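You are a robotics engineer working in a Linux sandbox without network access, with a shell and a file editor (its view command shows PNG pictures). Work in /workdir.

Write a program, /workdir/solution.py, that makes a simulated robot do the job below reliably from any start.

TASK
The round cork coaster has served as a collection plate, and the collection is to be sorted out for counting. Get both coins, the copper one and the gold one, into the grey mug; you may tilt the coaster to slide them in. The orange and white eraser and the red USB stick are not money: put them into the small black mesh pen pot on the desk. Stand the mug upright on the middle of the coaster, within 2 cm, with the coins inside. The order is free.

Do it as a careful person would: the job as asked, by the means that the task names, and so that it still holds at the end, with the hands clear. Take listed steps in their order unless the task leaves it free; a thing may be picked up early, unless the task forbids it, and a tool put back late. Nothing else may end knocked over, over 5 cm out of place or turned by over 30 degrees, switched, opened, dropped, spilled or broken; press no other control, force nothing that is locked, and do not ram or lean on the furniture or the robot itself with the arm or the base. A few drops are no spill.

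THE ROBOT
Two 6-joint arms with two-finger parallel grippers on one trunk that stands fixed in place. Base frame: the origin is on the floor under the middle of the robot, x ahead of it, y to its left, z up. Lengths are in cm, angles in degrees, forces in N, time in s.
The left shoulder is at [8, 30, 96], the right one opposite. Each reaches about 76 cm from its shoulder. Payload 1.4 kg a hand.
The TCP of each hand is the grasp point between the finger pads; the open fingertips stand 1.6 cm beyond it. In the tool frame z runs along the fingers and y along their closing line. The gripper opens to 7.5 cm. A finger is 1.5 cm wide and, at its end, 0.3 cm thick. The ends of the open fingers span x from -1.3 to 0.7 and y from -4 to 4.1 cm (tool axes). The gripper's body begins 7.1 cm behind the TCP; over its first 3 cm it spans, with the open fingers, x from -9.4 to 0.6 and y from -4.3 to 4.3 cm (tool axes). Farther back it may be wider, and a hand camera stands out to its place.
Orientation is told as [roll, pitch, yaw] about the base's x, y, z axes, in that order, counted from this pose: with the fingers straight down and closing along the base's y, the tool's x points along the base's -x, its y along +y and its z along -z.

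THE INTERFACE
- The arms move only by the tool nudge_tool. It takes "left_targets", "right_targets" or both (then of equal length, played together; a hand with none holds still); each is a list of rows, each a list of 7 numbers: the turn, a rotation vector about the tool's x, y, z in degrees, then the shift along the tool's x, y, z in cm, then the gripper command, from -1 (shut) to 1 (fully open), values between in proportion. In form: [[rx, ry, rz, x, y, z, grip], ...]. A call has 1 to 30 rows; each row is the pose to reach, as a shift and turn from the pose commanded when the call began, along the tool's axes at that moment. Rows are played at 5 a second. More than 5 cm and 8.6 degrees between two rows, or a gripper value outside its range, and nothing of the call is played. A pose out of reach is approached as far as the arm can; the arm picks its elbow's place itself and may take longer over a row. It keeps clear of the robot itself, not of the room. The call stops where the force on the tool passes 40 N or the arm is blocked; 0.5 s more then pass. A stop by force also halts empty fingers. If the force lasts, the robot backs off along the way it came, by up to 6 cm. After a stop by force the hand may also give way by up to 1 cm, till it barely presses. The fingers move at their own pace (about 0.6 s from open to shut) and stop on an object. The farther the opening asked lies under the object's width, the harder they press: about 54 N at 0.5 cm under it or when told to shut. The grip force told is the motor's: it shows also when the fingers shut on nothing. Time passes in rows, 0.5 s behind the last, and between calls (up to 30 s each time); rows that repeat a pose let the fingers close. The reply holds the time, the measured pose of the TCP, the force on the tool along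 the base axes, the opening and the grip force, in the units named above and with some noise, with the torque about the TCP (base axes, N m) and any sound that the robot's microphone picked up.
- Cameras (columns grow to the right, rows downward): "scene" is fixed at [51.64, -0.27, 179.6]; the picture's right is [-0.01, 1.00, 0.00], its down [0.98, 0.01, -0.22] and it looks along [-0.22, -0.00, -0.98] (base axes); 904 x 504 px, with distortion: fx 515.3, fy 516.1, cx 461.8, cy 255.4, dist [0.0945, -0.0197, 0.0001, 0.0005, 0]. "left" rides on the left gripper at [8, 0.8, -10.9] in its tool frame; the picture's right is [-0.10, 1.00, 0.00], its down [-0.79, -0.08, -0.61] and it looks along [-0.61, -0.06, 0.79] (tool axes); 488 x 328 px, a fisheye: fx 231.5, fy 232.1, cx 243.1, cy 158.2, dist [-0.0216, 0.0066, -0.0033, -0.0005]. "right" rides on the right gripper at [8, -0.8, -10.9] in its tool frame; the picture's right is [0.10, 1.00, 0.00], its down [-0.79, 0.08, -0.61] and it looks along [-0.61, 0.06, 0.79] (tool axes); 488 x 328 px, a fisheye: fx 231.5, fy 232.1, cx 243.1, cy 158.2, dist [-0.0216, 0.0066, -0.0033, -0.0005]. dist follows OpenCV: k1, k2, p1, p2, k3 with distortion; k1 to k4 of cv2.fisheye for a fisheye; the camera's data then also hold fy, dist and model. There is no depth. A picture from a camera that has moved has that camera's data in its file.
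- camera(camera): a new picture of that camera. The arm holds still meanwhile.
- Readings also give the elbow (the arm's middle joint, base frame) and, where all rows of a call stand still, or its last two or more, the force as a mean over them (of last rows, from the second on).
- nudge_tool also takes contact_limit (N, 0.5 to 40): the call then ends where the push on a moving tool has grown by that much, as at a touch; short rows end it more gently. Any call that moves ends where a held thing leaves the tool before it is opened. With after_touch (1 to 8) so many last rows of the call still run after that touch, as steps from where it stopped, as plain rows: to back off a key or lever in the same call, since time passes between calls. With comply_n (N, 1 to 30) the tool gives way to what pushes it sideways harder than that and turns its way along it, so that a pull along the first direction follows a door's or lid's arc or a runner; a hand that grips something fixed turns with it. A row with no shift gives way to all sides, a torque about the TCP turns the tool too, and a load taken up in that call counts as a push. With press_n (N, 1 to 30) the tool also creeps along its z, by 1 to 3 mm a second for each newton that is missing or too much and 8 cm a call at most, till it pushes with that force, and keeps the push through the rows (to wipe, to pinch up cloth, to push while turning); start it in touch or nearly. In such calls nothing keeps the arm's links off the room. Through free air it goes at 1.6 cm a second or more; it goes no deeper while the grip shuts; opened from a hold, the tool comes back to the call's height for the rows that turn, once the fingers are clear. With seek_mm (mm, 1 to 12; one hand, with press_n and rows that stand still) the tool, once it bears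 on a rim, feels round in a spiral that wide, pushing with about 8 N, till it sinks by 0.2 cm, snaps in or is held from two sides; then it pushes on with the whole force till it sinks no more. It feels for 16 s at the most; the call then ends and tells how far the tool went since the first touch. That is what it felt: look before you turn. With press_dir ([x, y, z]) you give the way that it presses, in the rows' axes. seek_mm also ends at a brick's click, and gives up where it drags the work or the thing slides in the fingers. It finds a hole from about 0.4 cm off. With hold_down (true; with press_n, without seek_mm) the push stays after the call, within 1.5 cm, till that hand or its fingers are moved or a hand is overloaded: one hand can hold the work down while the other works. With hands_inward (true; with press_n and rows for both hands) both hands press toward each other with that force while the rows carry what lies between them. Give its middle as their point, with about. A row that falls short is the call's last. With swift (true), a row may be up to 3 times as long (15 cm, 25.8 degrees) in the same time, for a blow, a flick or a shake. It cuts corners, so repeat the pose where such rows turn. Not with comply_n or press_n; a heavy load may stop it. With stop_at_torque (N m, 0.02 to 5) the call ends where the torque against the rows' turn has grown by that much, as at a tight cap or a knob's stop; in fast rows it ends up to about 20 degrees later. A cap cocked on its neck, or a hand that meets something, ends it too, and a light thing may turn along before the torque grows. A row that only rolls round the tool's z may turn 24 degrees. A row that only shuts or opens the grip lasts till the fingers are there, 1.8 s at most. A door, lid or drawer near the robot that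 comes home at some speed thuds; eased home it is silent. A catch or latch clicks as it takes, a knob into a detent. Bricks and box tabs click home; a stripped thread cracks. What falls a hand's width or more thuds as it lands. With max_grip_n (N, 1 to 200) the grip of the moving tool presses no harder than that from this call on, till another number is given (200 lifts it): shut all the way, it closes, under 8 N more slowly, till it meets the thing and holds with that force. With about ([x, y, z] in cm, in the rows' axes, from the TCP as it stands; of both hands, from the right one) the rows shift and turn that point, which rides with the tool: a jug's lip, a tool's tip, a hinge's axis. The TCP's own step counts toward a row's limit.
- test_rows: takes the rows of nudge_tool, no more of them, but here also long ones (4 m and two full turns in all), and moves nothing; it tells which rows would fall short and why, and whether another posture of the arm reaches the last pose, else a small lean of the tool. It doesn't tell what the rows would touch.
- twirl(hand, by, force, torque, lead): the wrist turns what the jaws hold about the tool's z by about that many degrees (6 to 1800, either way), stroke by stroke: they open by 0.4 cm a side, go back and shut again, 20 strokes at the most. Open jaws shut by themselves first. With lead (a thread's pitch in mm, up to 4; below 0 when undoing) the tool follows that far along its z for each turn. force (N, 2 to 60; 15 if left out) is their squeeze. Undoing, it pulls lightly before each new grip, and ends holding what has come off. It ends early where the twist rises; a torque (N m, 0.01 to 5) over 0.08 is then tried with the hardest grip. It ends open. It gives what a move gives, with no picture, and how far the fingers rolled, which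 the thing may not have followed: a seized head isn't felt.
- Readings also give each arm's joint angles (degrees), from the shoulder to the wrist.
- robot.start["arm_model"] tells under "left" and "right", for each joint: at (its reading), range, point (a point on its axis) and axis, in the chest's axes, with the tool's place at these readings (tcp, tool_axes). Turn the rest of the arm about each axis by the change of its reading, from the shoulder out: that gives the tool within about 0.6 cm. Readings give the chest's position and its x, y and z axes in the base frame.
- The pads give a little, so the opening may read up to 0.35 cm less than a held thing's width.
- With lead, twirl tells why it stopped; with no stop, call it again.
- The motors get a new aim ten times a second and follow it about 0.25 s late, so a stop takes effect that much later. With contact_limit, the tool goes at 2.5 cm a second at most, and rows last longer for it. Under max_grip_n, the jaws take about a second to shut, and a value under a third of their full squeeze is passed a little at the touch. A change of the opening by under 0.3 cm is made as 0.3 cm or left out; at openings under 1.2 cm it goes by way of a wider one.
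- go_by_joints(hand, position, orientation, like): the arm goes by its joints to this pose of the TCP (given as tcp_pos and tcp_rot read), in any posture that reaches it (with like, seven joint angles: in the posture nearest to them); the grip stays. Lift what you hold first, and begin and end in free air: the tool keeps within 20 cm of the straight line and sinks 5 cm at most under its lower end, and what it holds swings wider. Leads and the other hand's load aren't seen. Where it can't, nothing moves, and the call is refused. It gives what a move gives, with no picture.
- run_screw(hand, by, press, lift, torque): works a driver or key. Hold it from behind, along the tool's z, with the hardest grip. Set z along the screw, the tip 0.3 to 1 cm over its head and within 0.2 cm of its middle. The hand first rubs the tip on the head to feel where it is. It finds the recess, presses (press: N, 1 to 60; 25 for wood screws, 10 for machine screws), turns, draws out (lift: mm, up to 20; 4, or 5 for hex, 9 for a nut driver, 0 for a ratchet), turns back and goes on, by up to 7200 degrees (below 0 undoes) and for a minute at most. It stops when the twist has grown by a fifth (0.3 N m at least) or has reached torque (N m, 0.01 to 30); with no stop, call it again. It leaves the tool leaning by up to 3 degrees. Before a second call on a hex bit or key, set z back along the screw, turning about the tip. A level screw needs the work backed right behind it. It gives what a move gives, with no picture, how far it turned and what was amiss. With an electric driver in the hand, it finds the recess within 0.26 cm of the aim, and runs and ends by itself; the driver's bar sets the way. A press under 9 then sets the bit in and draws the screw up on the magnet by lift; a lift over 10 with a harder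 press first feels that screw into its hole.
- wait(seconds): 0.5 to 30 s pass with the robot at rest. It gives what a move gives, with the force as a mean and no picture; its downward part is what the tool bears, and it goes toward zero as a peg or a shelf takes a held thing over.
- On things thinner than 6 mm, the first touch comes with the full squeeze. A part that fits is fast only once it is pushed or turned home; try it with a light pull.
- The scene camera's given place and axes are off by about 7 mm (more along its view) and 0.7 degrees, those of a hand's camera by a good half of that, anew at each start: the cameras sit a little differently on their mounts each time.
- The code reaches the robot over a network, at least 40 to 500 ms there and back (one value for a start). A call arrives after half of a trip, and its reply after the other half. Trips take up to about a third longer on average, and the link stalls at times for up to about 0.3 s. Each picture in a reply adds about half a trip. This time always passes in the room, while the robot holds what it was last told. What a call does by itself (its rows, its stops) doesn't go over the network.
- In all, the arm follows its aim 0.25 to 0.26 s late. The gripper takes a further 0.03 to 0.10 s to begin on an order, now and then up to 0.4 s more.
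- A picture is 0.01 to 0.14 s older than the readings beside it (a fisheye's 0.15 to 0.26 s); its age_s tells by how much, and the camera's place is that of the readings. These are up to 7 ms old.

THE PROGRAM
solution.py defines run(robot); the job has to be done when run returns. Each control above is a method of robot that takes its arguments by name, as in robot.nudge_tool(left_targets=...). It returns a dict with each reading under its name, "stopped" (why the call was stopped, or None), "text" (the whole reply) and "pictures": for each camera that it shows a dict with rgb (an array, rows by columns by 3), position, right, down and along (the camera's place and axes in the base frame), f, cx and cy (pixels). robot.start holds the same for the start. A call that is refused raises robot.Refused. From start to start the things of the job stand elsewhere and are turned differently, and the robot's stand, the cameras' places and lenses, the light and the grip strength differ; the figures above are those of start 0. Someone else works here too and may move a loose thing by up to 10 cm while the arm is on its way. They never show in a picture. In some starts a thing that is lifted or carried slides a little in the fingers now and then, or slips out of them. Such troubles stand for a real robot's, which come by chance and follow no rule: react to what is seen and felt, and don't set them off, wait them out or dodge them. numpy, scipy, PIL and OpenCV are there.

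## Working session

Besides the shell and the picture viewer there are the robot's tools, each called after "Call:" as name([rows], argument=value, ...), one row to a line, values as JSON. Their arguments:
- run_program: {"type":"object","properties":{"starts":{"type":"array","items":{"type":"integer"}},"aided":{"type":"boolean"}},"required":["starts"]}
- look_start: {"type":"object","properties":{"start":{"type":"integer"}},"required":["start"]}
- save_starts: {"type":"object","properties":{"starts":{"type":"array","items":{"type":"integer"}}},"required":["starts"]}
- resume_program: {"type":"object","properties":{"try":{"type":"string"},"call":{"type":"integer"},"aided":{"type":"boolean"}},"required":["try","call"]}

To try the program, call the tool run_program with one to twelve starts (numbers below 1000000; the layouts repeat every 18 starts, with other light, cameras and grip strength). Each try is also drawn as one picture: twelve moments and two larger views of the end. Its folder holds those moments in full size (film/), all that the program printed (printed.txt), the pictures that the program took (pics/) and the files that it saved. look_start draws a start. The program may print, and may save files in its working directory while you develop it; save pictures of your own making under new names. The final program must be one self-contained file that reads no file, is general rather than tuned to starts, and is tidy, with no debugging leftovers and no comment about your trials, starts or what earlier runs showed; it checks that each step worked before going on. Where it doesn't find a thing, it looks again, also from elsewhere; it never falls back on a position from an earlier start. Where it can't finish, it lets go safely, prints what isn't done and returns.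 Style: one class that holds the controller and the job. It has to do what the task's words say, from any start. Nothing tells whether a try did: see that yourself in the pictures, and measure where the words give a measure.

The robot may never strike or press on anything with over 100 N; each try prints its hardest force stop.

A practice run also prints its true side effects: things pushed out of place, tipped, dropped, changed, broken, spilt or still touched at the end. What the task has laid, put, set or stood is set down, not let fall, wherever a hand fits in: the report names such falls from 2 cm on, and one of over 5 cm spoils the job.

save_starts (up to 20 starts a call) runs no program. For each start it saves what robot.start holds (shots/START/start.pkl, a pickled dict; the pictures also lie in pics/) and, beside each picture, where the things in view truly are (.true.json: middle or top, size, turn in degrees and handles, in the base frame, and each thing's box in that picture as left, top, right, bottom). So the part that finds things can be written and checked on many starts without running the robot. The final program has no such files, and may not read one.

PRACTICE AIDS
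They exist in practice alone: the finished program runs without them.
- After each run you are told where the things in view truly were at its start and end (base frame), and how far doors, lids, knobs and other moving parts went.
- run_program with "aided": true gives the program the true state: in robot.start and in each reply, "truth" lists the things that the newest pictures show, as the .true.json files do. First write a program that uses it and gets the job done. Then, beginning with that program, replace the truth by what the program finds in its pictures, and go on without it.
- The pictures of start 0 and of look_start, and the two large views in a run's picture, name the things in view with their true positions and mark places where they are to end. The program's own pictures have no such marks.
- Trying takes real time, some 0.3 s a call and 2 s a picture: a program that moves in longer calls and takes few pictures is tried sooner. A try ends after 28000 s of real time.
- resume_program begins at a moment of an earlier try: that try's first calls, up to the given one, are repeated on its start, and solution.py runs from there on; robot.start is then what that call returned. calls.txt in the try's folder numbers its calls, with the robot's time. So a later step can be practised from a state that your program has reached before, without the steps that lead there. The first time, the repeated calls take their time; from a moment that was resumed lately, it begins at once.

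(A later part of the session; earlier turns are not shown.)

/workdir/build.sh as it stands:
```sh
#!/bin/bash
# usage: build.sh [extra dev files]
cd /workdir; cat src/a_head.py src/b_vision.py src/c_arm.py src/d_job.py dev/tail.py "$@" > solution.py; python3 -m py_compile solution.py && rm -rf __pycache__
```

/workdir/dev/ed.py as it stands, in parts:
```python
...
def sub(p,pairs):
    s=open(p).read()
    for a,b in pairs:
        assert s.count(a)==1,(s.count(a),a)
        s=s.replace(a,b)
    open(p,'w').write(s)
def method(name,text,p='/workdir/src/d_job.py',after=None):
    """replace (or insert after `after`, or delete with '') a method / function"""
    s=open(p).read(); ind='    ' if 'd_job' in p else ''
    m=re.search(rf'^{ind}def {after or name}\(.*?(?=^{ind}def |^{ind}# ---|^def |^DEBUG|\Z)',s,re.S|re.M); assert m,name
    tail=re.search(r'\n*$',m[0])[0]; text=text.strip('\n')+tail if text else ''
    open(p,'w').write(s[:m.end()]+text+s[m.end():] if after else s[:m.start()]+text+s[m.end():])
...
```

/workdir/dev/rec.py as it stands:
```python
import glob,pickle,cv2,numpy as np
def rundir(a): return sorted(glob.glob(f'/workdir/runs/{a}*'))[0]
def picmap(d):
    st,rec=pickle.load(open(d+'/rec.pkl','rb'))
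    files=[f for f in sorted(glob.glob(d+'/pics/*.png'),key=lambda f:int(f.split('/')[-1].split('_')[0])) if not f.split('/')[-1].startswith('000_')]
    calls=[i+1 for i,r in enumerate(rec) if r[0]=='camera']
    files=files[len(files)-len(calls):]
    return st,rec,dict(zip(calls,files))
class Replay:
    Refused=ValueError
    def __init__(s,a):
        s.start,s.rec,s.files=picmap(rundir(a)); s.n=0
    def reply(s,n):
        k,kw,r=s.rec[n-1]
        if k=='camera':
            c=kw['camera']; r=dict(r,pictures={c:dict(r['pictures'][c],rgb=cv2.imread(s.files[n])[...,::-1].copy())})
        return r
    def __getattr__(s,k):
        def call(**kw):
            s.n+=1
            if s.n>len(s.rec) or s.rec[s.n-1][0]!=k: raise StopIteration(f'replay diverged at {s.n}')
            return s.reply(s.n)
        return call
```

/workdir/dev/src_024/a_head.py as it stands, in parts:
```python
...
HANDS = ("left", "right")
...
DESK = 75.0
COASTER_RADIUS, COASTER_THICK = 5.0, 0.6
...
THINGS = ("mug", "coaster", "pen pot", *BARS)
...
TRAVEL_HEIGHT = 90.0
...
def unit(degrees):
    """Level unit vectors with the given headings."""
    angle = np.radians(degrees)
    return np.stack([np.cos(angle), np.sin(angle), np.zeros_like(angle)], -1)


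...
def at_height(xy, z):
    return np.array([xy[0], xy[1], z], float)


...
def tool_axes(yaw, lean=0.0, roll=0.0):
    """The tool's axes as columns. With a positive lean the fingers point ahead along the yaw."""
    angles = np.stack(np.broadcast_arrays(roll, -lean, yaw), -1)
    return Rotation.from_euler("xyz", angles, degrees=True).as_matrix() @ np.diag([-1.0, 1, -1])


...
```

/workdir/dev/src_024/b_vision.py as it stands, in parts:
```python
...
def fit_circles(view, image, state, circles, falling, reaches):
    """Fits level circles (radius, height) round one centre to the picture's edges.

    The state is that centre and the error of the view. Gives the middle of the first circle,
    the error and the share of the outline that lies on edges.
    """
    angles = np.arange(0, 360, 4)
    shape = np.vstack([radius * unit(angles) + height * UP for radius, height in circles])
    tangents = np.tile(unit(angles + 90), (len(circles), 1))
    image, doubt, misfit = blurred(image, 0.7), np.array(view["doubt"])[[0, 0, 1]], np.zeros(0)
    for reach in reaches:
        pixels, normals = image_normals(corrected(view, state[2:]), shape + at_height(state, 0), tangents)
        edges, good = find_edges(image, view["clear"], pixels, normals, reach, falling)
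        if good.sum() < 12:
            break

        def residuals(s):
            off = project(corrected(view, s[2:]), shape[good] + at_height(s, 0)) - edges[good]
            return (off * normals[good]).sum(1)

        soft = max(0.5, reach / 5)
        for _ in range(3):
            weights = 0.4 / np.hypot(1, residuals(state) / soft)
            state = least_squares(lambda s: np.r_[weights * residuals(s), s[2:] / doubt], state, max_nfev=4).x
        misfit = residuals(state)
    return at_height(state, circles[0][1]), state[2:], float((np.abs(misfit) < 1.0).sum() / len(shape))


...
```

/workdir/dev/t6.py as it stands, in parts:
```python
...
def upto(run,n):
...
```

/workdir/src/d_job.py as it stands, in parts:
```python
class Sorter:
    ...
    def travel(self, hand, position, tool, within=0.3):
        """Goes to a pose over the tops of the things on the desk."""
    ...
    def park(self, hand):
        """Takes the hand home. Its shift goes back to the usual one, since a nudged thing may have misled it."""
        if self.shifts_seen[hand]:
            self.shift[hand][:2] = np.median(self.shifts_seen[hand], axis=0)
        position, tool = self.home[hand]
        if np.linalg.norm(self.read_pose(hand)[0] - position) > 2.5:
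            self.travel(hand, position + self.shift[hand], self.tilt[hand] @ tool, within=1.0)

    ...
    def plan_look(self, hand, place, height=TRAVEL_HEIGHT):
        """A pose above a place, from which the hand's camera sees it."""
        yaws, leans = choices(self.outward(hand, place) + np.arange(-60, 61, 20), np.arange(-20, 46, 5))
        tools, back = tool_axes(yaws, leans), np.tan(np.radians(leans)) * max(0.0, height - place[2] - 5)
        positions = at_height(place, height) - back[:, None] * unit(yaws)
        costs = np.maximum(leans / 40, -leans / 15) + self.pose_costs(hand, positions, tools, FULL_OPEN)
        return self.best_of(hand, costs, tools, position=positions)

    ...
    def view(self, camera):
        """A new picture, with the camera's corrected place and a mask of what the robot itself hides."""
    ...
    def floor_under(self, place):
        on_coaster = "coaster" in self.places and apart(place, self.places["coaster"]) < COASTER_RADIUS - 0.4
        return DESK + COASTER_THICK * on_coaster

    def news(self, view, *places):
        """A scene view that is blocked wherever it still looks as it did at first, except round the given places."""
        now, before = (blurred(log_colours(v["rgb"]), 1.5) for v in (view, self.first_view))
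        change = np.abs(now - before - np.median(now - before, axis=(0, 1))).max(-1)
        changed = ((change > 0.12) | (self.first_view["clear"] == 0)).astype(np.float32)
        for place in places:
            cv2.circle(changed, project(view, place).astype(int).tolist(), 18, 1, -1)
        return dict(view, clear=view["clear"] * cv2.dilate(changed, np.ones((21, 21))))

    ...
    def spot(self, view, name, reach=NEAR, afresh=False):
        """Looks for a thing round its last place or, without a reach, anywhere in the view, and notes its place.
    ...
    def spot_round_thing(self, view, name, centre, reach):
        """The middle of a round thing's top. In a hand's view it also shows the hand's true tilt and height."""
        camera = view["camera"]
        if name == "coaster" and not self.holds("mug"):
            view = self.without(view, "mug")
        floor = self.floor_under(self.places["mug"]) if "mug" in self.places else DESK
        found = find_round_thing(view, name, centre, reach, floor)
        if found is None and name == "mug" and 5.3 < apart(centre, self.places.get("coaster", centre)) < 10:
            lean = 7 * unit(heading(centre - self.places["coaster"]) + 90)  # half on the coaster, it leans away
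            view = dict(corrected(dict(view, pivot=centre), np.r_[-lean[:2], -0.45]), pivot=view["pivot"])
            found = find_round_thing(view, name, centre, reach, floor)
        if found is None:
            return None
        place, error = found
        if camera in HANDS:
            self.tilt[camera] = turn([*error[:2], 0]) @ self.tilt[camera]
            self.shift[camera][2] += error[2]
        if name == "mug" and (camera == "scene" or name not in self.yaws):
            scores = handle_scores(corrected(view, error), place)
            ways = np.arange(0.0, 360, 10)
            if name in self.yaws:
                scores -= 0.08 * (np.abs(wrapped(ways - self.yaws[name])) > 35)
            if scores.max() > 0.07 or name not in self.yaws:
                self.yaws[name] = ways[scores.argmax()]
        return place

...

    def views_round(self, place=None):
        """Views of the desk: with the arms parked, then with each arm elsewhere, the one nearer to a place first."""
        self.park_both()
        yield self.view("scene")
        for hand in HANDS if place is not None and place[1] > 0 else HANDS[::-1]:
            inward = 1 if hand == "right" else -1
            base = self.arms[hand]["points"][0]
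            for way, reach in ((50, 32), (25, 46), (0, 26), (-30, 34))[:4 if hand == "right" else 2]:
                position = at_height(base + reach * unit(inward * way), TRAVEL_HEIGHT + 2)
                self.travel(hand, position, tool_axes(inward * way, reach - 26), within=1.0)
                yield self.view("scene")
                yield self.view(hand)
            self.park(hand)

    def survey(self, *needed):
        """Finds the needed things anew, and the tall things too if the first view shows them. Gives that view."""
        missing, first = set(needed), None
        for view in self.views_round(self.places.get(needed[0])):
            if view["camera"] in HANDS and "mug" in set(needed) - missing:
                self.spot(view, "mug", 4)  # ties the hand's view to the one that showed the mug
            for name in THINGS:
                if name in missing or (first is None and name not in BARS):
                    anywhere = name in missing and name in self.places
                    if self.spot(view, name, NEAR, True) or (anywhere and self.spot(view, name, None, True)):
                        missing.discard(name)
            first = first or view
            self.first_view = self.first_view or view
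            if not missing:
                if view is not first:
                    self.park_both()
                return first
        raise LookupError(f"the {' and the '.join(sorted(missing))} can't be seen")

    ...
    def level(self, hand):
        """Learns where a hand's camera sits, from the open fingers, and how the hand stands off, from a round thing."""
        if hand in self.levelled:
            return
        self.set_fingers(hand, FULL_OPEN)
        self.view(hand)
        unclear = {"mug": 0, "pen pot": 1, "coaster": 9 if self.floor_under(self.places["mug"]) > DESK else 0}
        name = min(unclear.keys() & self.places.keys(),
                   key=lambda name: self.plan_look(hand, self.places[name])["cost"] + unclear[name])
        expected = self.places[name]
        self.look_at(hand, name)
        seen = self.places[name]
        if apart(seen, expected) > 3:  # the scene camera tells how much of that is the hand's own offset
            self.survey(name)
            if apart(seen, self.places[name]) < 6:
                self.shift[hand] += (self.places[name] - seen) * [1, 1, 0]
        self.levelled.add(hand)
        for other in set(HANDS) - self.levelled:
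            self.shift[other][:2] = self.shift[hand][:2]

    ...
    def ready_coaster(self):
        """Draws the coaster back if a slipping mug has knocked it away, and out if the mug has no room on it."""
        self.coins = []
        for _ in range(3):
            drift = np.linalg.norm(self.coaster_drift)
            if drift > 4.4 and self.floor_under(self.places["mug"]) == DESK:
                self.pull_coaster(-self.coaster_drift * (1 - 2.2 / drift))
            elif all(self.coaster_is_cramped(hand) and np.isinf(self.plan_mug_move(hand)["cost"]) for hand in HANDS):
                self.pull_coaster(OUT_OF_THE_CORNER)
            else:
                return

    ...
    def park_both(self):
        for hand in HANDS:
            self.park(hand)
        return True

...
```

```bash
cd /workdir; ./lg 025_start81 | grep -v '^\[.*\] *\(travel\|lower\|press_down\|touch_down\|park\|workable\|best_hand\)' | cut -c1-170 | sed -n 1,260p
```

```text
1 <scene> mug 12 True: [35.2,-26.8,84.5] 270.00 [(mug,0.9)]
1 <scene> coaster 12 True: NO  [(coaster,0.43)]
1 <scene> pen pot 12 True: [30.4,-50.4,84.8]  [(pen pot,0.64)]
3 <scene> coaster 12 True: NO  [(coaster,0.42)]
5 <right> mug 4: [35.4,-18.6,84.4] 270.00 sh[0.0,0.0,-0.8] [(mug,0.69),(share,0.76,[-1.4,2.6,-0.8])]
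5 <right> coaster 12 True: [23.9,-5.9,75.6]  sh[0.0,0.0,-0.5] [(coaster,0.96),(share,1.0,[-0.4,0.3,0.3])]
13 <right> coaster: [23.9,-5.9,75.6]  sh[0.3,-0.1,-0.4] [(coaster,0.96),(share,1.0,[0.0,-0.6,0.1])]
14 levelled [0.3,-0.1,-0.4] [-1.8,2.4,-0.0] [('[-0.2,0.3,0.1]','0.47'),('[-0.2,0.3,0.0]','0.44'),('[-0.2,0.3,0.1]','0.52')]
14 move_coin
17 <scene> mug 12 True: [34.6,-21.4,84.5] 270.00 [(mug,0.89)]
17 <scene> coaster 12 True: NO  [(coaster,0.09)]
17 <scene> coaster None True: NO  [(coaster,0.45)]
19 <scene> coaster 12 True: NO  [(coaster,0.12)]
19 <scene> coaster None True: NO  [(coaster,0.45)]
21 <right> mug 4: [34.6,-21.4,84.5] 270.00 sh[-0.9,-2.8,-0.6] [(mug,0.96),(share,0.62,[0.2,1.0,-0.2])]
21 <right> coaster 12 True: [23.1,-8.6,75.6]  sh[-0.9,-2.8,-0.6] [(coaster,0.96),(share,1.0,[-0.1,-0.1,0.0])]
26 <right> coaster: [23.1,-8.6,75.6]  sh[-0.4,-2.8,-0.3] [(coaster,0.95),(share,1.0,[0.1,-0.5,0.3])]
27 spot_coins <right> [23.1,-8.6,75.6] 4.50 => ([25.2,-8.8,75.7],[21.0,-9.2,75.7])  [(peak,0.47,[25.2,-8.8]),(peak,0.45,[21.0,-9.2])]
27 pinch right [25.2,-8.8,75.7]
36 <right> coaster 6: [23.1,-8.6,75.6]  sh[-0.8,-2.8,-0.3] [(coaster,0.96),(share,0.84,[-0.5,0.0,0.1])]
36 spot_coins <right> [25.2,-8.8,75.7] 1.90 => ([25.2,-8.8,75.7])  [(peak,0.64,[25.2,-8.8])]
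36 straddle right coin {[25.2,-8.8,77.2] right cost=0.00 y48/l-0/r0} f slack=(0.30,0.45)
41 spot_coins <right> [25.2,-8.8,75.7] 1.90 => ([25.2,-8.7,75.7])  [(peak,0.43,[25.2,-8.7])]
41 => None  [(high,-0.13,[0.19,0.2])]
41 grasp right coin (1.80,2.70) 200 <(72,3)> pressing=True
45 drop_into right mug 0.70
49 <right> mug: [34.6,-21.4,84.5] 270.00 sh[-0.5,-0.7,-0.8] [(mug,0.9),(share,0.84,[0.9,1.5,-0.7])]
53 <right> mug: [34.6,-21.4,84.5] 270.00 sh[-0.3,-0.6,-0.7] [(mug,0.99),(share,0.78,[1.0,0.5,0.1])]
61 move_coin
65 <scene> coaster 12 True: NO  [(coaster,0.09)]
65 <scene> coaster None True: NO  [(coaster,0.46)]
68 <scene> coaster 12 True: NO  [(coaster,0.11)]
68 <scene> coaster None True: NO  [(coaster,0.45)]
70 <right> mug 4: [34.6,-21.4,84.5] 270.00 sh[-0.9,-2.8,-0.6] [(mug,0.89),(share,0.54,[-1.0,-0.9,0.2])]
70 <right> coaster 12 True: [23.0,-8.5,75.6]  sh[-0.9,-2.8,-0.7] [(coaster,0.96),(share,0.78,[-0.1,-0.2,-0.1])]
76 <right> coaster: [23.0,-8.5,75.6]  sh[-0.4,-2.9,-0.4] [(coaster,0.96),(share,1.0,[-0.0,-0.4,0.3])]
77 spot_coins <right> [23.0,-8.5,75.6] 4.50 => ([21.2,-9.4,75.7])  [(peak,0.43,[21.2,-9.4])]
77 pinch right [21.2,-9.4,75.7]
87 <right> coaster 6: [23.0,-8.5,75.6]  sh[-0.7,-3.3,-0.3] [(coaster,0.95),(share,0.69,[-1.2,-0.4,0.1])]
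87 spot_coins <right> [21.2,-9.4,75.7] 1.90 => ([21.0,-9.0,75.7])  [(peak,0.64,[21.0,-9.0])]
87 straddle right coin {[21.0,-9.0,77.2] right cost=1.39 y69/l-0/r0} f slack=(0.30,0.45)
93 spot_coins <right> [21.0,-9.0,75.7] 1.90 => ([21.1,-8.8,75.7])  [(peak,0.53,[21.1,-8.8])]
93 => None  [(high,-0.06,[0.09,0.09])]
93 grasp right coin (1.80,2.70) 200 <(72,3)> pressing=True
97 drop_into right mug 0.70
101 <right> mug: [34.6,-21.4,84.5] 270.00 sh[-0.8,-0.9,-0.8] [(mug,0.98),(share,0.93,[1.1,1.4,-0.5])]
105 <right> mug: [34.6,-21.4,84.5] 270.00 sh[-0.5,-0.7,-0.8] [(mug,1.07),(share,0.79,[0.9,0.5,0.0])]
112 move_coin
116 <scene> coaster 12 True: NO  [(coaster,0.08)]
116 <scene> coaster None True: NO  [(coaster,0.46)]
119 <scene> coaster 12 True: NO  [(coaster,0.12)]
119 <scene> coaster None True: NO  [(coaster,0.44)]
121 <right> mug 4: [34.6,-21.4,84.5] 270.00 sh[-0.9,-2.8,-0.6] [(mug,0.84),(share,0.49,[-0.7,-0.9,0.2])]
121 <right> coaster 12 True: [23.2,-8.6,75.6]  sh[-0.9,-2.8,-0.7] [(coaster,0.97),(share,0.68,[-0.0,-0.1,-0.1])]
123 coin_on_desk (<scene>) 12
123 stray_coins <scene> => ([57.5,-31.6,75.1],[47.7,-28.4,75.1])  [(peak,0.72,[57.5,-31.6]),(peak,0.61,[47.7,-28.4])]
123 place_mug
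124 <scene> coaster 12 True: NO  [(coaster,0.08)]
124 <scene> coaster None True: NO  [(coaster,0.46)]
126 <scene> coaster 12 True: NO  [(coaster,0.11)]
126 <scene> coaster None True: NO  [(coaster,0.45)]
128 <right> mug 4: [34.6,-21.4,84.5] 270.00 sh[-1.0,-2.8,-0.6] [(mug,0.87),(share,0.48,[-0.2,-0.2,0.0])]
128 <right> coaster 12 True: [23.2,-8.6,75.6]  sh[-1.0,-2.8,-0.6] [(coaster,0.96),(share,0.7,[0.0,-0.0,0.0])]
133 <right> mug: [34.6,-21.4,84.5] 270.00 sh[-0.2,-1.3,-0.9] [(mug,0.9),(share,0.86,[0.8,0.4,-0.3])]
139 grasp right mug (0.10,1.50) 200 <(72,3)>
140 take_up right
144 carry right [22.6,-4.4,85.6] y2/l15/r-0
149 held_rim <right> => [34.4,-21.3,84.5]  [(mug,0.85),(share,0.56,[-0.3,-0.2,0.1])]
152 held_rim <right> => [34.4,-21.3,84.5]  [(mug,0.86),(share,0.58,[-0.3,-0.1,0.1])]
156 held_rim <right> => [34.5,-21.3,84.5]  [(mug,0.9),(share,0.53,[-0.3,0.1,0.1])]
156 <right> coaster: [23.2,-8.6,75.6]  sh[-0.2,-3.2,-0.9] [(coaster,0.43),(share,0.26,[-0.0,-0.1,0.0])]
157 set_down right 3.00
162 place_mug
166 <scene> mug 12 True: [24.2,-7.2,85.1] 270.00 [(mug,0.86)]
166 <scene> coaster 12 True: NO  [(coaster,0.12)]
166 <scene> coaster None True: NO  [(coaster,0.44)]
169 <scene> coaster 12 True: NO  [(coaster,0.15)]
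169 <scene> coaster None True: NO  [(coaster,0.4)]
171 <right> mug 4: [24.2,-7.2,85.1] 270.00 sh[0.1,-1.3,-0.9] [(mug,0.82),(share,0.88,[-0.0,0.4,-0.0])]
171 <right> coaster 12 True: NO  [(coaster,0.28)]
171 <right> coaster None True: NO  [(coaster,0.33)]
174 <scene> coaster 12 True: NO  [(coaster,0.15)]
174 <scene> coaster None True: NO  [(coaster,0.4)]
176 <right> mug 4: NO  [(mug,0.0)]
176 <right> coaster 12 True: NO  [(coaster,0.03)]
176 <right> coaster None True: NO  [(coaster,0.36)]
179 <scene> coaster 12 True: NO  [(coaster,0.18)]
179 <scene> coaster None True: NO  [(coaster,0.4)]
181 <right> mug 4: [24.2,-7.2,85.1] 270.00 sh[2.1,1.5,-0.7] [(mug,0.7),(share,0.48,[1.2,-0.3,0.2])]
181 <right> coaster 12 True: NO  [(coaster,0.85),(share,0.0,[-0.0,-0.0,0.6])]
181 <right> coaster None True: NO  [(coaster,0.78),(share,0.0,[-0.0,0.0,0.6])]
183 <scene> coaster 12 True: NO  [(coaster,0.12)]
183 <scene> coaster None True: NO  [(coaster,0.41)]
185 <right> mug 4: NO  [(mug,0.0)]
185 <right> coaster 12 True: NO  [(coaster,0.04)]
185 <right> coaster None True: NO  [(coaster,0.39)]
189 <scene> coaster 12 True: NO  [(coaster,0.1)]
189 <scene> coaster None True: NO  [(coaster,0.49)]
191 <left> mug 4: [24.2,-7.2,85.1] 270.00 sh[-0.4,-0.8,-0.2] [(mug,0.69),(share,0.47,[-0.3,-0.1,-0.2])]
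191 <left> coaster 12 True: NO  [(coaster,0.85),(share,0.0,[4.0,0.4,1.2])]
191 <left> coaster None True: NO  [(coaster,0.85),(share,0.0,[-3.3,-2.3,0.0])]
193 <scene> coaster 12 True: NO  [(coaster,0.1)]
193 <scene> coaster None True: NO  [(coaster,0.45)]
195 <left> mug 4: NO  [(mug,0.0)]
195 <left> coaster 12 True: NO  [(coaster,0.05)]
195 <left> coaster None True: NO  [(coaster,0.22)]
197 !!! LookupError("the coaster can't be seen")
197 stow eraser
198 <scene> coaster 12 True: NO  [(coaster,0.1)]
198 <scene> eraser None: [37.6,-59.0,75.6] 272.00 [(0.43,[37.6,-59.0])]
201 <right> eraser: [36.8,-63.7,75.6] 279.00 sh[-0.5,-2.8,-0.7] [(0.45,[36.8,-63.7])]
205 <right> eraser: [36.8,-63.7,75.6] 279.00 sh[0.3,-2.5,-0.7] [(0.49,[36.0,-63.9])]
216 <right> eraser: [36.8,-63.7,75.6] 276.00 sh[0.0,-4.0,-0.7] [(0.42,[37.1,-62.2])]
217 straddle right eraser {[36.9,-63.6,76.9] width=2.20 right cost=0.41 y-84/l4/r-6} f (1.00,1.10)
225 <right> eraser 4: [36.8,-63.7,75.6] 276.00 sh[-0.4,-3.6,0.2] [(0.31,[37.2,-64.1])]
225 => None  [(high,-0.92,[0.24,-0.25])]
226 grasp right eraser (0.80,3.00) 25 <(28,3)>
229 drop_into right pen pot 0.90
233 <right> pen pot: [29.9,-54.4,84.8]  sh[-0.4,-3.6,-0.4] [(pen pot,0.56),(share,0.28,[1.7,0.3,-0.5])]
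234 => None  [(1.22,[37.4,-63.1]),(1.27,[37.5,-63.1]),(1.78,[31.0,-68.5])]
237 <right> pen pot: [29.9,-54.4,84.8]  sh[1.1,-3.0,-0.3] [(pen pot,0.41),(share,0.23,[0.9,-0.4,0.0])]
238 => None  [(0.92,[37.5,-63.3]),(0.94,[37.5,-63.3]),(2.11,[31.5,-65.7])]
243 stow eraser
246 <scene> coaster 12 True: NO  [(coaster,0.12)]
246 <scene> eraser None: [30.4,-49.7,75.6] 92.00 [(0.87,[30.4,-49.7])]
246 stow USB stick
247 <scene> coaster 12 True: NO  [(coaster,0.11)]
247 <scene> USB stick None: [21.8,-48.3,75.4] 11.00 [(0.37,[21.8,-48.3])]
250 <right> USB stick: [20.8,-52.5,75.4] 19.00 sh[-0.4,-2.8,-0.3] [(0.32,[20.8,-52.5])]
254 <right> USB stick: [20.8,-52.5,75.4] 19.00 sh[0.5,-2.6,-0.3] [(0.3,[19.9,-52.7])]
264 <right> USB stick: [20.8,-52.5,75.4] 17.00 sh[0.2,-2.3,-0.3] [(0.86,[21.0,-52.8])]
265 straddle right USB stick {[20.2,-52.6,76.7] width=1.80 right cost=0.29 y17/l28/r0} f (1.00,1.10)
270 <right> USB stick 4: [20.8,-52.5,75.4] 13.00 sh[0.2,-2.3,-0.3] [(1.21,[20.8,-52.5])]
270 => None  [(high,-0.06,[0.12,0.3])]
271 grasp right USB stick (0.40,2.60) 25 <(28,3)>
274 drop_into right pen pot 0.90
279 <right> pen pot: [30.1,-50.0,84.8]  sh[-0.1,0.7,-0.3] [(pen pot,0.52),(share,0.38,[0.2,0.0,-0.0])]
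280 => None  [(1.21,[21.0,-53.5])]
283 <right> pen pot: [30.1,-50.0,84.8]  sh[-0.1,0.8,-0.2] [(pen pot,0.53),(share,0.49,[1.2,-0.7,0.1])]
284 => None  [(1.26,[20.9,-53.4])]
290 stow USB stick
293 <scene> coaster 12 True: NO  [(coaster,0.11)]
293 <scene> USB stick: [30.2,-49.8,75.4] 2.00 [(0.51,[30.2,-49.8])]
293 place_mug
294 <scene> coaster 12 True: NO  [(coaster,0.11)]
294 <scene> coaster None True: NO  [(coaster,0.48)]
297 <scene> coaster 12 True: NO  [(coaster,0.15)]
297 <scene> coaster None True: NO  [(coaster,0.4)]
299 <right> mug 4: [24.2,-7.2,85.1] 270.00 sh[0.2,-1.9,-0.8] [(mug,0.88),(share,0.88,[-0.9,0.3,-0.5])]
299 <right> coaster 12 True: NO  [(coaster,0.26)]
299 <right> coaster None True: NO  [(coaster,0.34)]
302 <scene> coaster 12 True: NO  [(coaster,0.13)]
302 <scene> coaster None True: NO  [(coaster,0.4)]
304 <right> mug 4: NO  [(mug,0.0)]
304 <right> coaster 12 True: NO  [(coaster,0.03)]
304 <right> coaster None True: NO  [(coaster,0.36)]
306 <scene> coaster 12 True: NO  [(coaster,0.16)]
306 <scene> coaster None True: NO  [(coaster,0.4)]
308 <right> mug 4: NO  [(mug,0.65),(share,0.34,[-0.9,0.2,-0.1])]
308 <right> coaster 12 True: [22.4,-9.1,75.6]  sh[0.2,-1.9,-0.7] [(coaster,0.72),(share,0.34,[0.0,0.0,0.0])]
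316 <left> mug: [24.2,-7.2,85.1] 270.00 sh[-0.0,-0.2,-0.5] [(mug,0.94),(share,0.9,[-0.1,0.9,-0.3])]
317 levelled [-0.0,-0.2,-0.5] [-0.4,0.8,0.0] [('[-0.6,-0.1,-0.4]','0.63'),('[-0.6,-0.0,-0.5]','0.61'),('[-0.6,-0.0,-0.5]','0.65')]
320 <left> mug: [24.2,-7.2,85.1] 270.00 sh[-0.3,-0.3,-0.4] [(mug,0.96),(share,0.84,[-0.4,0.4,0.1])]
325 grasp left mug (0.10,1.50) 200 <(72,3)>
326 take_up left
331 carry left [22.0,-4.6,85.5] y-4/l15/r0
335 held_rim <left> => [24.1,-6.9,85.1]  [(mug,1.02),(share,0.56,[-0.1,-0.5,-0.1])]
336 set_down left 3.00
341 place_mug
344 <scene> mug 12 True: NO  [(mug,0.46)]
344 <scene> mug None True: NO  [(mug,0.5)]
344 <scene> coaster 12 True: NO  [(coaster,0.12)]
344 <scene> coaster None True: NO  [(coaster,0.48)]
347 <scene> mug 12 True: NO  [(mug,0.36)]
347 <scene> mug None True: NO  [(mug,0.5)]
347 <scene> coaster 12 True: NO  [(coaster,0.14)]
347 <scene> coaster None True: NO  [(coaster,0.4)]
349 <right> mug 12 True: [22.1,-9.5,84.9] 270.00 sh[-0.2,-2.5,-0.5] [(mug,0.81),(share,0.64,[0.1,0.4,0.2])]
349 <right> coaster 12 True: NO  [(coaster,0.55),(share,0.0,[-0.0,0.0,0.6])]
349 <right> coaster None True: NO  [(coaster,0.56)]
352 <scene> coaster 12 True: NO  [(coaster,0.14)]
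352 <scene> coaster None True: NO  [(coaster,0.4)]
354 <right> mug 4: NO  [(mug,0.0)]
354 <right> coaster 12 True: NO  [(coaster,0.02)]
354 <right> coaster None True: NO  [(coaster,0.32)]
356 <scene> coaster 12 True: NO  [(coaster,0.17)]
356 <scene> coaster None True: NO  [(coaster,0.4)]
358 <right> mug 4: NO  [(mug,0.58),(share,0.31,[-0.7,0.1,-0.1])]
358 <right> coaster 12 True: NO  [(coaster,0.17)]
358 <right> coaster None True: NO  [(coaster,0.48)]
361 <scene> coaster 12 True: NO  [(coaster,0.13)]
361 <scene> coaster None True: NO  [(coaster,0.4)]
363 <right> mug 4: NO  [(mug,0.0)]
363 <right> coaster 12 True: NO  [(coaster,0.04)]
363 <right> coaster None True: NO  [(coaster,0.44)]
367 <scene> coaster 12 True: NO  [(coaster,0.2)]
367 <scene> coaster None True: NO  [(coaster,0.45)]
369 <left> mug 4: [22.1,-9.5,84.9] 270.00 sh[-0.8,-1.4,-0.4] [(mug,1.09),(share,0.67,[0.1,-0.4,-0.0])]
369 <left> coaster 12 True: [23.2,-6.9,75.6]  sh[-0.8,-1.4,-0.4] [(coaster,0.79),(share,0.44,[-0.1,0.0,0.0])]
374 <left> mug: [22.1,-9.5,84.9] 270.00 sh[-0.5,-0.9,-0.4] [(mug,0.97),(share,0.82,[-0.1,0.4,-0.0])]
379 grasp left mug (0.10,1.50) 200 <(72,3)>
380 take_up left
385 carry left [23.1,-2.3,85.6] y-8/l15/r0
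389 held_rim <left> => [22.1,-9.0,84.9]  [(mug,0.99),(share,0.52,[0.1,-0.2,-0.1])]
390 set_down left 3.00
395 place_mug
398 <scene> mug 12 True: [23.6,-6.3,85.1] 270.00 [(mug,0.95)]
398 <scene> coaster 12 True: NO  [(coaster,0.09)]
398 <scene> coaster None True: NO  [(coaster,0.44)]
401 <scene> coaster 12 True: NO  [(coaster,0.14)]
401 <scene> coaster None True: NO  [(coaster,0.4)]
403 <right> mug 4: [23.6,-6.3,85.1] 270.00 sh[0.3,-1.7,-0.9] [(mug,0.83),(share,0.91,[-0.9,0.2,-0.4])]
403 <right> coaster 12 True: NO  [(coaster,0.25)]
403 <right> coaster None True: NO  [(coaster,0.4)]
406 <scene> coaster 12 True: NO  [(coaster,0.12)]
406 <scene> coaster None True: NO  [(coaster,0.4)]
408 <right> mug 4: NO  [(mug,0.0)]
408 <right> coaster 12 True: NO  [(coaster,0.03)]
408 <right> coaster None True: NO  [(coaster,0.36)]
410 <scene> coaster 12 True: NO  [(coaster,0.16)]
410 <scene> coaster None True: NO  [(coaster,0.4)]
412 <right> mug 4: NO  [(mug,0.49)]
412 <right> coaster 12 True: [21.6,-7.7,75.6]  sh[0.3,-1.7,-0.9] [(coaster,0.54),(share,0.26,[0.0,0.0,0.0])]
418 <right> mug: [23.6,-6.3,85.1] 270.00 sh[0.4,-1.9,-0.5] [(mug,0.74),(share,0.64,[-2.1,-0.2,0.4])]
422 <right> mug: [23.6,-6.3,85.1] 270.00 sh[-0.2,-1.1,-1.2] [(mug,0.94),(share,0.83,[-2.2,0.2,-0.7])]
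427 grasp right mug (0.10,1.50) 200 <(72,3)>
428 take_up right
432 carry right [23.9,-9.3,85.6] y83/l23/r0
436 held_rim <right> => [23.9,-7.0,85.1]  [(mug,0.89),(share,0.61,[-1.2,0.8,0.4])]
437 set_down right 3.00
441 place_mug
444 <scene> mug 12 True: NO  [(mug,0.47)]
444 <scene> mug None True: NO  [(mug,0.52)]
444 <scene> coaster 12 True: NO  [(coaster,0.1)]
444 <scene> coaster None True: NO  [(coaster,0.47)]
447 <scene> mug 12 True: NO  [(mug,0.36)]
447 <scene> mug None True: NO  [(mug,0.51)]
447 <scene> coaster 12 True: NO  [(coaster,0.12)]
447 <scene> coaster None True: NO  [(coaster,0.4)]
449 <right> mug 12 True: [20.3,-8.9,84.9] 270.00 sh[-0.2,-2.3,-1.0] [(mug,0.93),(share,0.63,[-0.1,0.5,0.2])]
449 <right> coaster 12 True: [23.0,-6.7,75.6]  sh[-0.2,-2.3,-0.9] [(coaster,0.73),(share,0.41,[0.1,0.0,0.0])]
455 <left> mug: [20.3,-8.9,84.9] 270.00 sh[-0.5,-1.4,-0.4] [(mug,0.97),(share,0.8,[-0.4,0.6,-0.0])]
463 grasp left mug (0.10,1.50) 200 <(72,3)>
464 take_up left
468 carry left [21.5,-2.8,85.4] y-10/l15/r0
471 held_rim <left> => [20.2,-8.5,84.9]  [(mug,1.02),(share,0.51,[0.1,-0.4,-0.2])]
472 set_down left 3.00
477 place_mug
480 <scene> mug 12 True: [22.0,-6.1,85.1] 270.00 [(mug,0.62)]
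480 <scene> coaster 12 True: NO  [(coaster,0.09)]
480 <scene> coaster None True: NO  [(coaster,0.43)]
482 <scene> coaster 12 True: NO  [(coaster,0.15)]
482 <scene> coaster None True: NO  [(coaster,0.4)]
484 <right> mug 4: [22.0,-6.1,85.1] 270.00 sh[0.4,-1.1,-1.1] [(mug,0.9),(share,0.84,[0.0,0.2,-0.2])]
484 <right> coaster 12 True: [23.4,-5.4,75.6]  sh[0.4,-1.1,-1.1] [(coaster,0.44),(share,0.24,[0.0,-0.0,0.0])]
490 <right> mug: [22.0,-6.1,85.1] 270.00 sh[0.7,-1.6,-1.0] [(mug,1.03),(share,0.89,[-0.8,-0.8,0.1])]
495 grasp right mug (0.10,1.50) 200 <(72,3)>
496 take_up right
500 carry right [21.8,-1.9,85.7] y-4/l15/r0
504 held_rim <right> => [22.1,-6.0,85.1]  [(mug,0.89),(share,0.58,[-0.1,-0.6,0.1])]
```

```bash
cd /workdir; cat sheet; cat dev/t6.py; ./sheet 025_start81 1 3 5 21 166 171 316 422
```

```text
#!/usr/bin/env python3
"""sheet RUN n n n ... : hand/scene pictures of those calls -> dev/v.png"""
import sys; sys.path.insert(0,'/workdir/dev')
from rec import *
ims=[]
for a in sys.argv[1:]:
    if a.startswith('0') : d=rundir(a); F=picmap(d)[2]; continue
    f=F[int(a)]; im=cv2.imread(f)
    if 'scene' in f: im=im[176:504,208:696].copy()
    cv2.putText(im,d.split('start')[-1]+':'+a,(5,15),0,.5,(0,255,255)); ims.append(im)
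n=min(3,len(ims))
while len(ims)%n: ims.append(ims[0]*0)
cv2.imwrite('/workdir/dev/v.png',np.vstack([np.hstack(ims[i:i+n]) for i in range(0,len(ims),n)]))
# replay a run up to a call, with its own code, and hand the Sorter and the view to the present code
import sys,io,contextlib; sys.path.insert(0,'/workdir/dev')
from rec import *
def upto(run,n):
    R=Replay(run); G={}; exec(open(rundir(run)+'/solution.py').read().split('# emulated slips')[0],G); S=G['Sorter']; f=S.view; box={}
    class Stop(BaseException): pass
    def g(self,c):
        v=f(self,c)
        if R.n>=n: box.update(S=self,v=v); raise Stop
        return v
    S.view=g
    try:
        with contextlib.redirect_stdout(io.StringIO()): G['run'](R,'/tmp/replay.txt')
    except Stop: pass
    N={}; exec(''.join(open(f'/workdir/src/{f}.py').read() for f in('a_head','b_vision','c_arm','d_job')),N)
    s=N['Sorter'](R); s.__dict__.update(box['S'].__dict__)
    return N,s,box['v']
if __name__=='__main__':
    N,s,v=upto(sys.argv[1],int(sys.argv[2])); name=sys.argv[3]; old=s.places[name]
    print(old,s.spot(v,name),s.places[name],N['DEBUG'])
    im=np.clip(v['rgb']*1.3,0,255).astype(np.uint8).copy(); im[v['clear']<.5]=im[v['clear']<.5]//2+np.uint8([40,0,0])
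    for c,col in((old,(0,255,0)),(s.places[name],(255,255,0))):
        for p in N['project'](v,N['cylinder'](c,3.9,9.5)): cv2.circle(im,p.astype(int).tolist(),1,col,-1)
    cv2.imwrite('/workdir/dev/v.png',im[...,::-1])
```

View /workdir/dev/v.png

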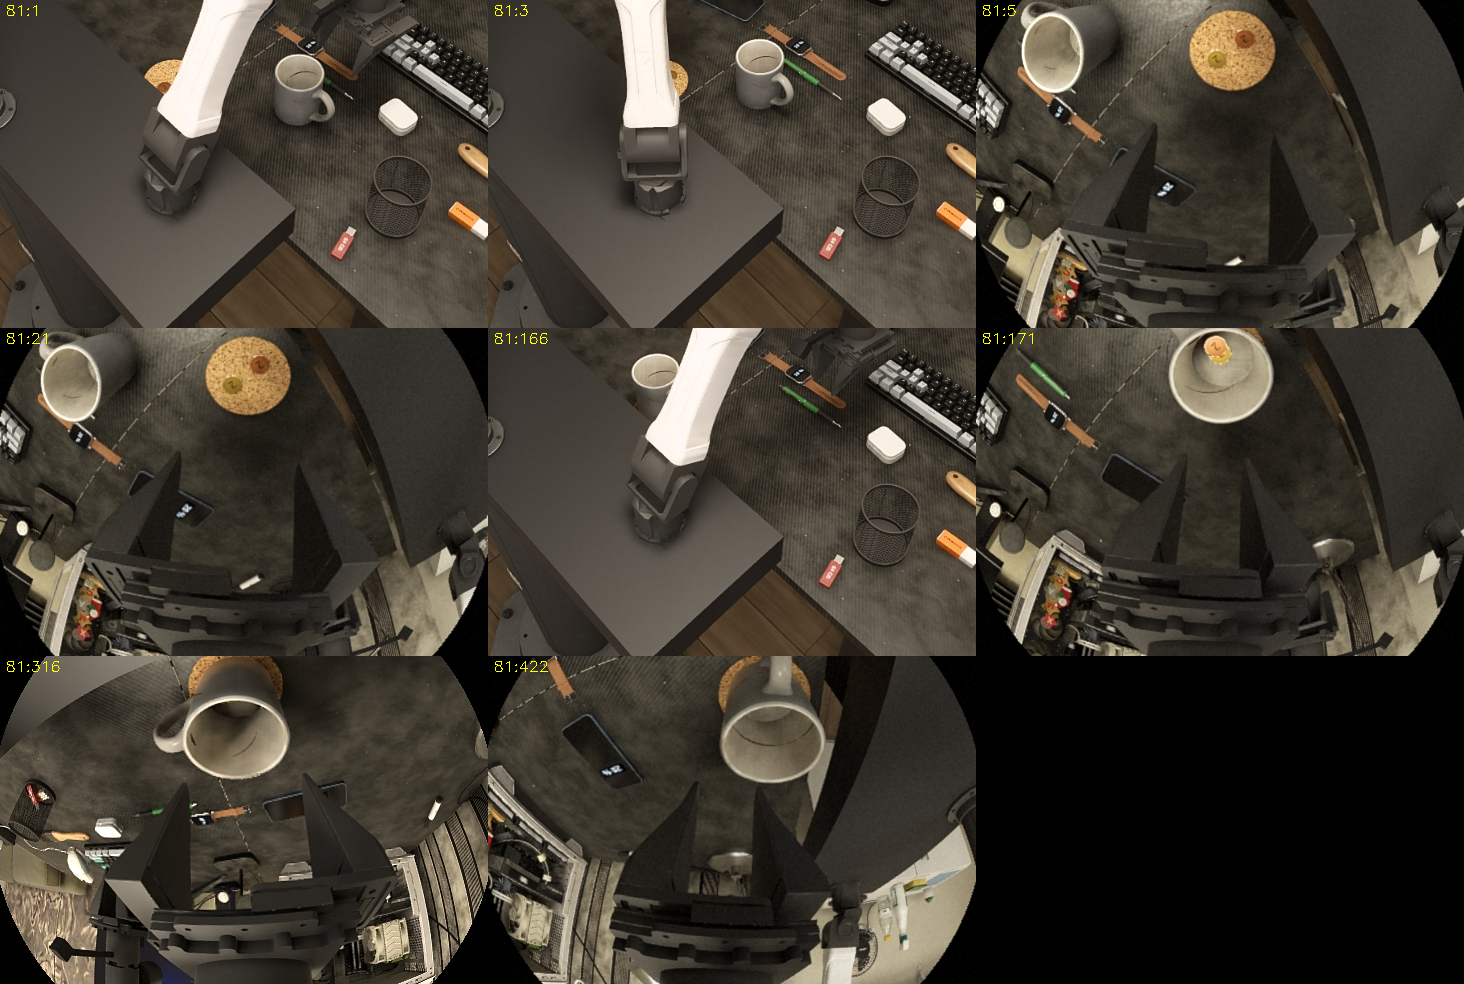

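```bash
cd /workdir; ./sheet 025_start81 174 179 183 189 181 191; cat runs/025_start81/pics/*_scene.json 2>/dev/null | head -c 600; ls runs/025_start81 runs/025_start81/pics | head -20
```

```text
{"position": [-20.15, -71.69, 164.46], "right": [0.7055, -0.7087, 0.0], "down": [-0.5351, -0.5327, -0.6557], "along": [0.4647, 0.4625, -0.7551], "f": 670.1, "cx": 461.8, "cy": 255.4, "fy": 671.1, "dist": [0.0945, -0.0197, 0.0001, 0.0005, 0], "model": "radial", "age_s": 0.086}{"position": [-20.15, -71.69, 164.46], "right": [0.7055, -0.7087, 0.0], "down": [-0.5351, -0.5327, -0.6557], "along": [0.4647, 0.4625, -0.7551], "f": 670.1, "cx": 461.8, "cy": 255.4, "fy": 671.1, "dist": [0.0945, -0.0197, 0.0001, 0.0005, 0], "model": "radial", "age_s": 0.099}{"position": [-20.15, -71.69, 164.46], "right": runs/025_start81:
calls.txt
film
film.png
log.txt
pics
printed.txt
rec.pkl
solution.py

runs/025_start81/pics:
000_left.json
000_left.png
000_right.json
000_right.png
000_scene.json
000_scene.png
001_scene.json
001_scene.png
003_scene.json
```

View /workdir/dev/v.png

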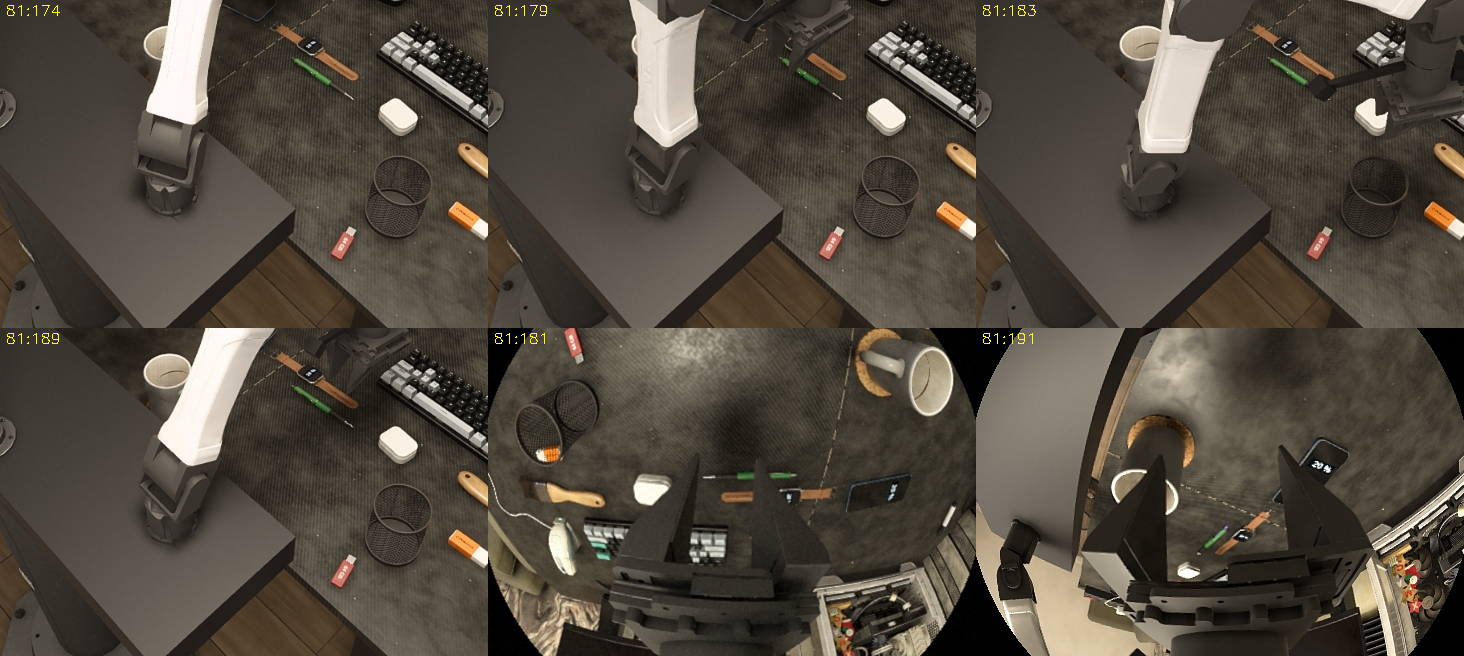

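```bash
cd /workdir; cp -r src dev/src_025; cat dev/ed.py; cat dev/rec.py; cat dev/slip.py; cat lg
```

```text
import re
def sub(p,pairs):
    s=open(p).read()
    for a,b in pairs:
        assert s.count(a)==1,(s.count(a),a)
        s=s.replace(a,b)
    open(p,'w').write(s)
def method(name,text,p='/workdir/src/d_job.py',after=None):
    """replace (or insert after `after`, or delete with '') a method / function"""
    s=open(p).read(); ind='    ' if 'd_job' in p else ''
    m=re.search(rf'^{ind}def {after or name}\(.*?(?=^{ind}def |^{ind}# ---|^def |^DEBUG|\Z)',s,re.S|re.M); assert m,name
    tail=re.search(r'\n*$',m[0])[0]; text=text.strip('\n')+tail if text else ''
    open(p,'w').write(s[:m.end()]+text+s[m.end():] if after else s[:m.start()]+text+s[m.end():])
H,V,A,J=[f'/workdir/src/{f}.py' for f in('a_head','b_vision','c_arm','d_job')]
import glob,pickle,cv2,numpy as np
def rundir(a): return sorted(glob.glob(f'/workdir/runs/{a}*'))[0]
def picmap(d):
    st,rec=pickle.load(open(d+'/rec.pkl','rb'))
    files=[f for f in sorted(glob.glob(d+'/pics/*.png'),key=lambda f:int(f.split('/')[-1].split('_')[0])) if not f.split('/')[-1].startswith('000_')]
    calls=[i+1 for i,r in enumerate(rec) if r[0]=='camera']
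    files=files[len(files)-len(calls):]
    return st,rec,dict(zip(calls,files))
class Replay:
    Refused=ValueError
    def __init__(s,a):
        s.start,s.rec,s.files=picmap(rundir(a)); s.n=0
    def reply(s,n):
        k,kw,r=s.rec[n-1]
        if k=='camera':
            c=kw['camera']; r=dict(r,pictures={c:dict(r['pictures'][c],rgb=cv2.imread(s.files[n])[...,::-1].copy())})
        return r
    def __getattr__(s,k):
        def call(**kw):
            s.n+=1
            if s.n>len(s.rec) or s.rec[s.n-1][0]!=k: raise StopIteration(f'replay diverged at {s.n}')
            return s.reply(s.n)
        return call

# emulated slips: name -> list of (height of the hand over the grasp, distance from the grasp) at which the fingers let go once
_SLIPS = {'coin': [(2.5, 0), (8, 6)], 'mug': [(0.5, 8)], 'eraser': [(2.5, 0)], 'USB stick': [(8, 5)]}
_send = Sorter.send
def _slipping(self, hand, rows, **o):
    if self.held and self.held['hand'] == hand and _SLIPS.get(self.held['name']) and not o:
        h, d = _SLIPS[self.held['name']][0]; p, t = self.pose(hand); p0 = self.held['pose'][0]
        ks = [k for k, r in enumerate(rows) if (p + t @ r[3:])[2] - p0[2] > h and apart(p + t @ r[3:], p0) >= d]
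        if ks:
            _SLIPS[self.held['name']].pop(0); k = ks[0]; rows = list(rows) + [rows[-1]] * max(0, k + 4 - len(rows))
            g = lambda i: 2 * (self.held['width'] + 0.6) / FULL_OPEN - 1 if k <= i < k + 2 else -1
            real = self.robot.r.nudge_tool
            class _R:
                def __getattr__(s, a): return getattr(rr, a)
                def nudge_tool(s, **kw):
                    kw[hand + '_targets'] = [r[:6] + [g(i)] for i, r in enumerate(kw[hand + '_targets'])]
                    return rr.nudge_tool(**kw)
            rr = self.robot.r; self.robot.r = _R(); _log('EMULATED SLIP', self.held['name'], k, len(rows))
            try: return _send(self, hand, rows[:30])
            finally: self.robot.r = rr
    return _send(self, hand, rows, **o)
Sorter.send = _slipping
#!/usr/bin/env python3
"""lg RUN [from to] [-m] : compact log; -m shows moves"""
import sys,re,glob
a=[x for x in sys.argv[1:] if x!='-m']; moves='-m' in sys.argv
d=glob.glob(f'/workdir/runs/{a[0]}*')[0] if not a[0].endswith('.txt') else None
lo,hi=(int(a[1]),int(a[2])) if len(a)>2 else (0,9999)
for l in open(d+'/log.txt' if d else a[0]):
    m=re.match(r'\[ *(\d+) +(\d+)\]( *)(.*)',l)
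    if not m: print(l.rstrip()); continue
    n=int(m[1]); t=m[4].rstrip()
    if not lo<=n<=hi: continue
    if t.startswith(('park','put_back','press_down','touch_down','reach_into')) or (not moves and (t.startswith(('travel','workable','level ','home_in','lower','release','survey','best_hand','check_load','coin_on_c','take_bar','prepare')) or (t.startswith('. ') and 'STOP' not in t and 'HEARD' not in t))): continue
    if 'notice_moves' in t and '=> ()' in t and not moves: continue
    t=t.replace(' => True',':').replace(' => False',': NO').replace('spot ','').replace(', ',',').replace('position=','').replace('tool=','').replace('hand=','').replace(' None => True',':').replace(' None => False',': NO').replace("the force on the tool changed by as much as was asked",'touch')
    print(n,t[:170])
```

```bash
cd /workdir; cat > /tmp/e1.py <<'EOF'
import sys; sys.path.insert(0,'/workdir/dev')
from ed import *
method('views_round','''
    def views_round(self, missing=()):
        """Views of the desk: with the arms parked, from above where a thing still missing was, then from elsewhere."""
        self.park_both()
        yield self.view("scene")
        places = [at_height(self.places[name], DESK) for name in THINGS if name in missing and name in self.places]
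        plans = [self.plan_look(hand, place) for hand in HANDS for place in places[:1]]
        stops = [(plan["hand"], plan["position"], plan["tool"])
                 for plan in sorted(plans, key=lambda plan: plan["cost"])[:1] if np.isfinite(plan["cost"])]
        for hand in HANDS if places and places[0][1] > 0 else HANDS[::-1]:
            inward, base = 1 if hand == "right" else -1, self.arms[hand]["points"][0]
            for way, reach in ((50, 32), (25, 46), (0, 26), (-30, 34))[:4 if hand == "right" else 2]:
                position = at_height(base + reach * unit(inward * way), TRAVEL_HEIGHT + 2)
                stops.append((hand, position, tool_axes(inward * way, reach - 26)))
        for hand, position, tool in stops:
            self.park(HANDS[hand == "left"])
            self.travel(hand, position, tool, within=1.0)
            yield self.view("scene")
            yield self.view(hand)
        self.park_both()
''')
sub(J,[('''        for view in self.views_round(self.places.get(needed[0])):
            if view["camera"] in HANDS and "mug" in set(needed) - missing:
                self.spot(view, "mug", 4)  # ties the hand's view to the one that showed the mug
''','''        for view in self.views_round(missing):
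            if view["camera"] in HANDS and missing == {"coaster"} and self.mug_is_on_coaster():
                if not self.spot(view, "mug", 4):  # the mug has to tie this view to the one that showed it
                    continue
'''),
('''    def news(self, view, *places):''','''    def mug_is_on_coaster(self):
        return "mug" in self.places and self.floor_under(self.places["mug"]) > DESK

    def news(self, view, *places):'''),
('''        floor = self.floor_under(self.places["mug"]) if "mug" in self.places else DESK
''','''        floor = DESK + COASTER_THICK * self.mug_is_on_coaster()
'''),
('''"coaster": 9 if self.floor_under(self.places["mug"]) > DESK else 0}''','''"coaster": 9 if self.mug_is_on_coaster() else 0}'''),
('''drift > 4.4 and self.floor_under(self.places["mug"]) == DESK:''','''drift > 4.4 and not self.mug_is_on_coaster():'''),
])
sub(V,[('''        if good.sum() < 12:
            break
''','''        if good.sum() < 12:
            continue
''')])
EOF
python3 /tmp/e1.py
cat > dev/t7.py <<'EOF'
# mug-vs-coaster offset from single hand views
import sys; sys.path.insert(0,'/workdir/dev')
from t6 import *
for n in map(int,sys.argv[2:]):
    N,s,v=upto(sys.argv[1],n)
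    a=s.spot(v,'mug',4); d1=list(N['DEBUG']); N['DEBUG'].clear()
    b=s.spot(v,'coaster',12,True)
    print(n,v['camera'],a,b,(s.places['mug']-s.places['coaster'])[:2].round(1),d1,N['DEBUG'])
EOF
timeout 570 python3 dev/t7.py 025_start81 181 191 308 316 320
```

```text
181 right True True [ 0.1 -0.1] [('mug', 0.7), ('share', 0.48, [1.2, -0.3, 0.2])] [('coaster', 0.85), ('share', 0.41, [0.3, -0.0, 0.1])]
191 left True True [-0.2  0.1] [('mug', 0.69), ('share', 0.47, [-0.3, -0.1, -0.2])] [('coaster', 0.85), ('share', 0.51, [-0.3, -0.2, 0.3])]
308 right False True [1.8 1.9] [('mug', 0.65), ('share', 0.34, [-0.9, 0.2, -0.1])] [('coaster', 0.72), ('share', 0.34, [0.0, 0.0, 0.0])]
316 left True True [-0.1  0.1] [('mug', 0.94), ('share', 0.9, [-0.1, 0.9, -0.3])] [('coaster', 0.51), ('share', 0.28, [-0.0, 0.0, 0.2])]
320 left True True [-0. -0.] [('mug', 0.96), ('share', 0.84, [-0.4, 0.4, 0.1])] [('coaster', 0.93), ('share', 0.5, [0.2, -0.1, 0.1])]
```

```bash
cd /workdir; ./build.sh
```

```text
(no output)
```

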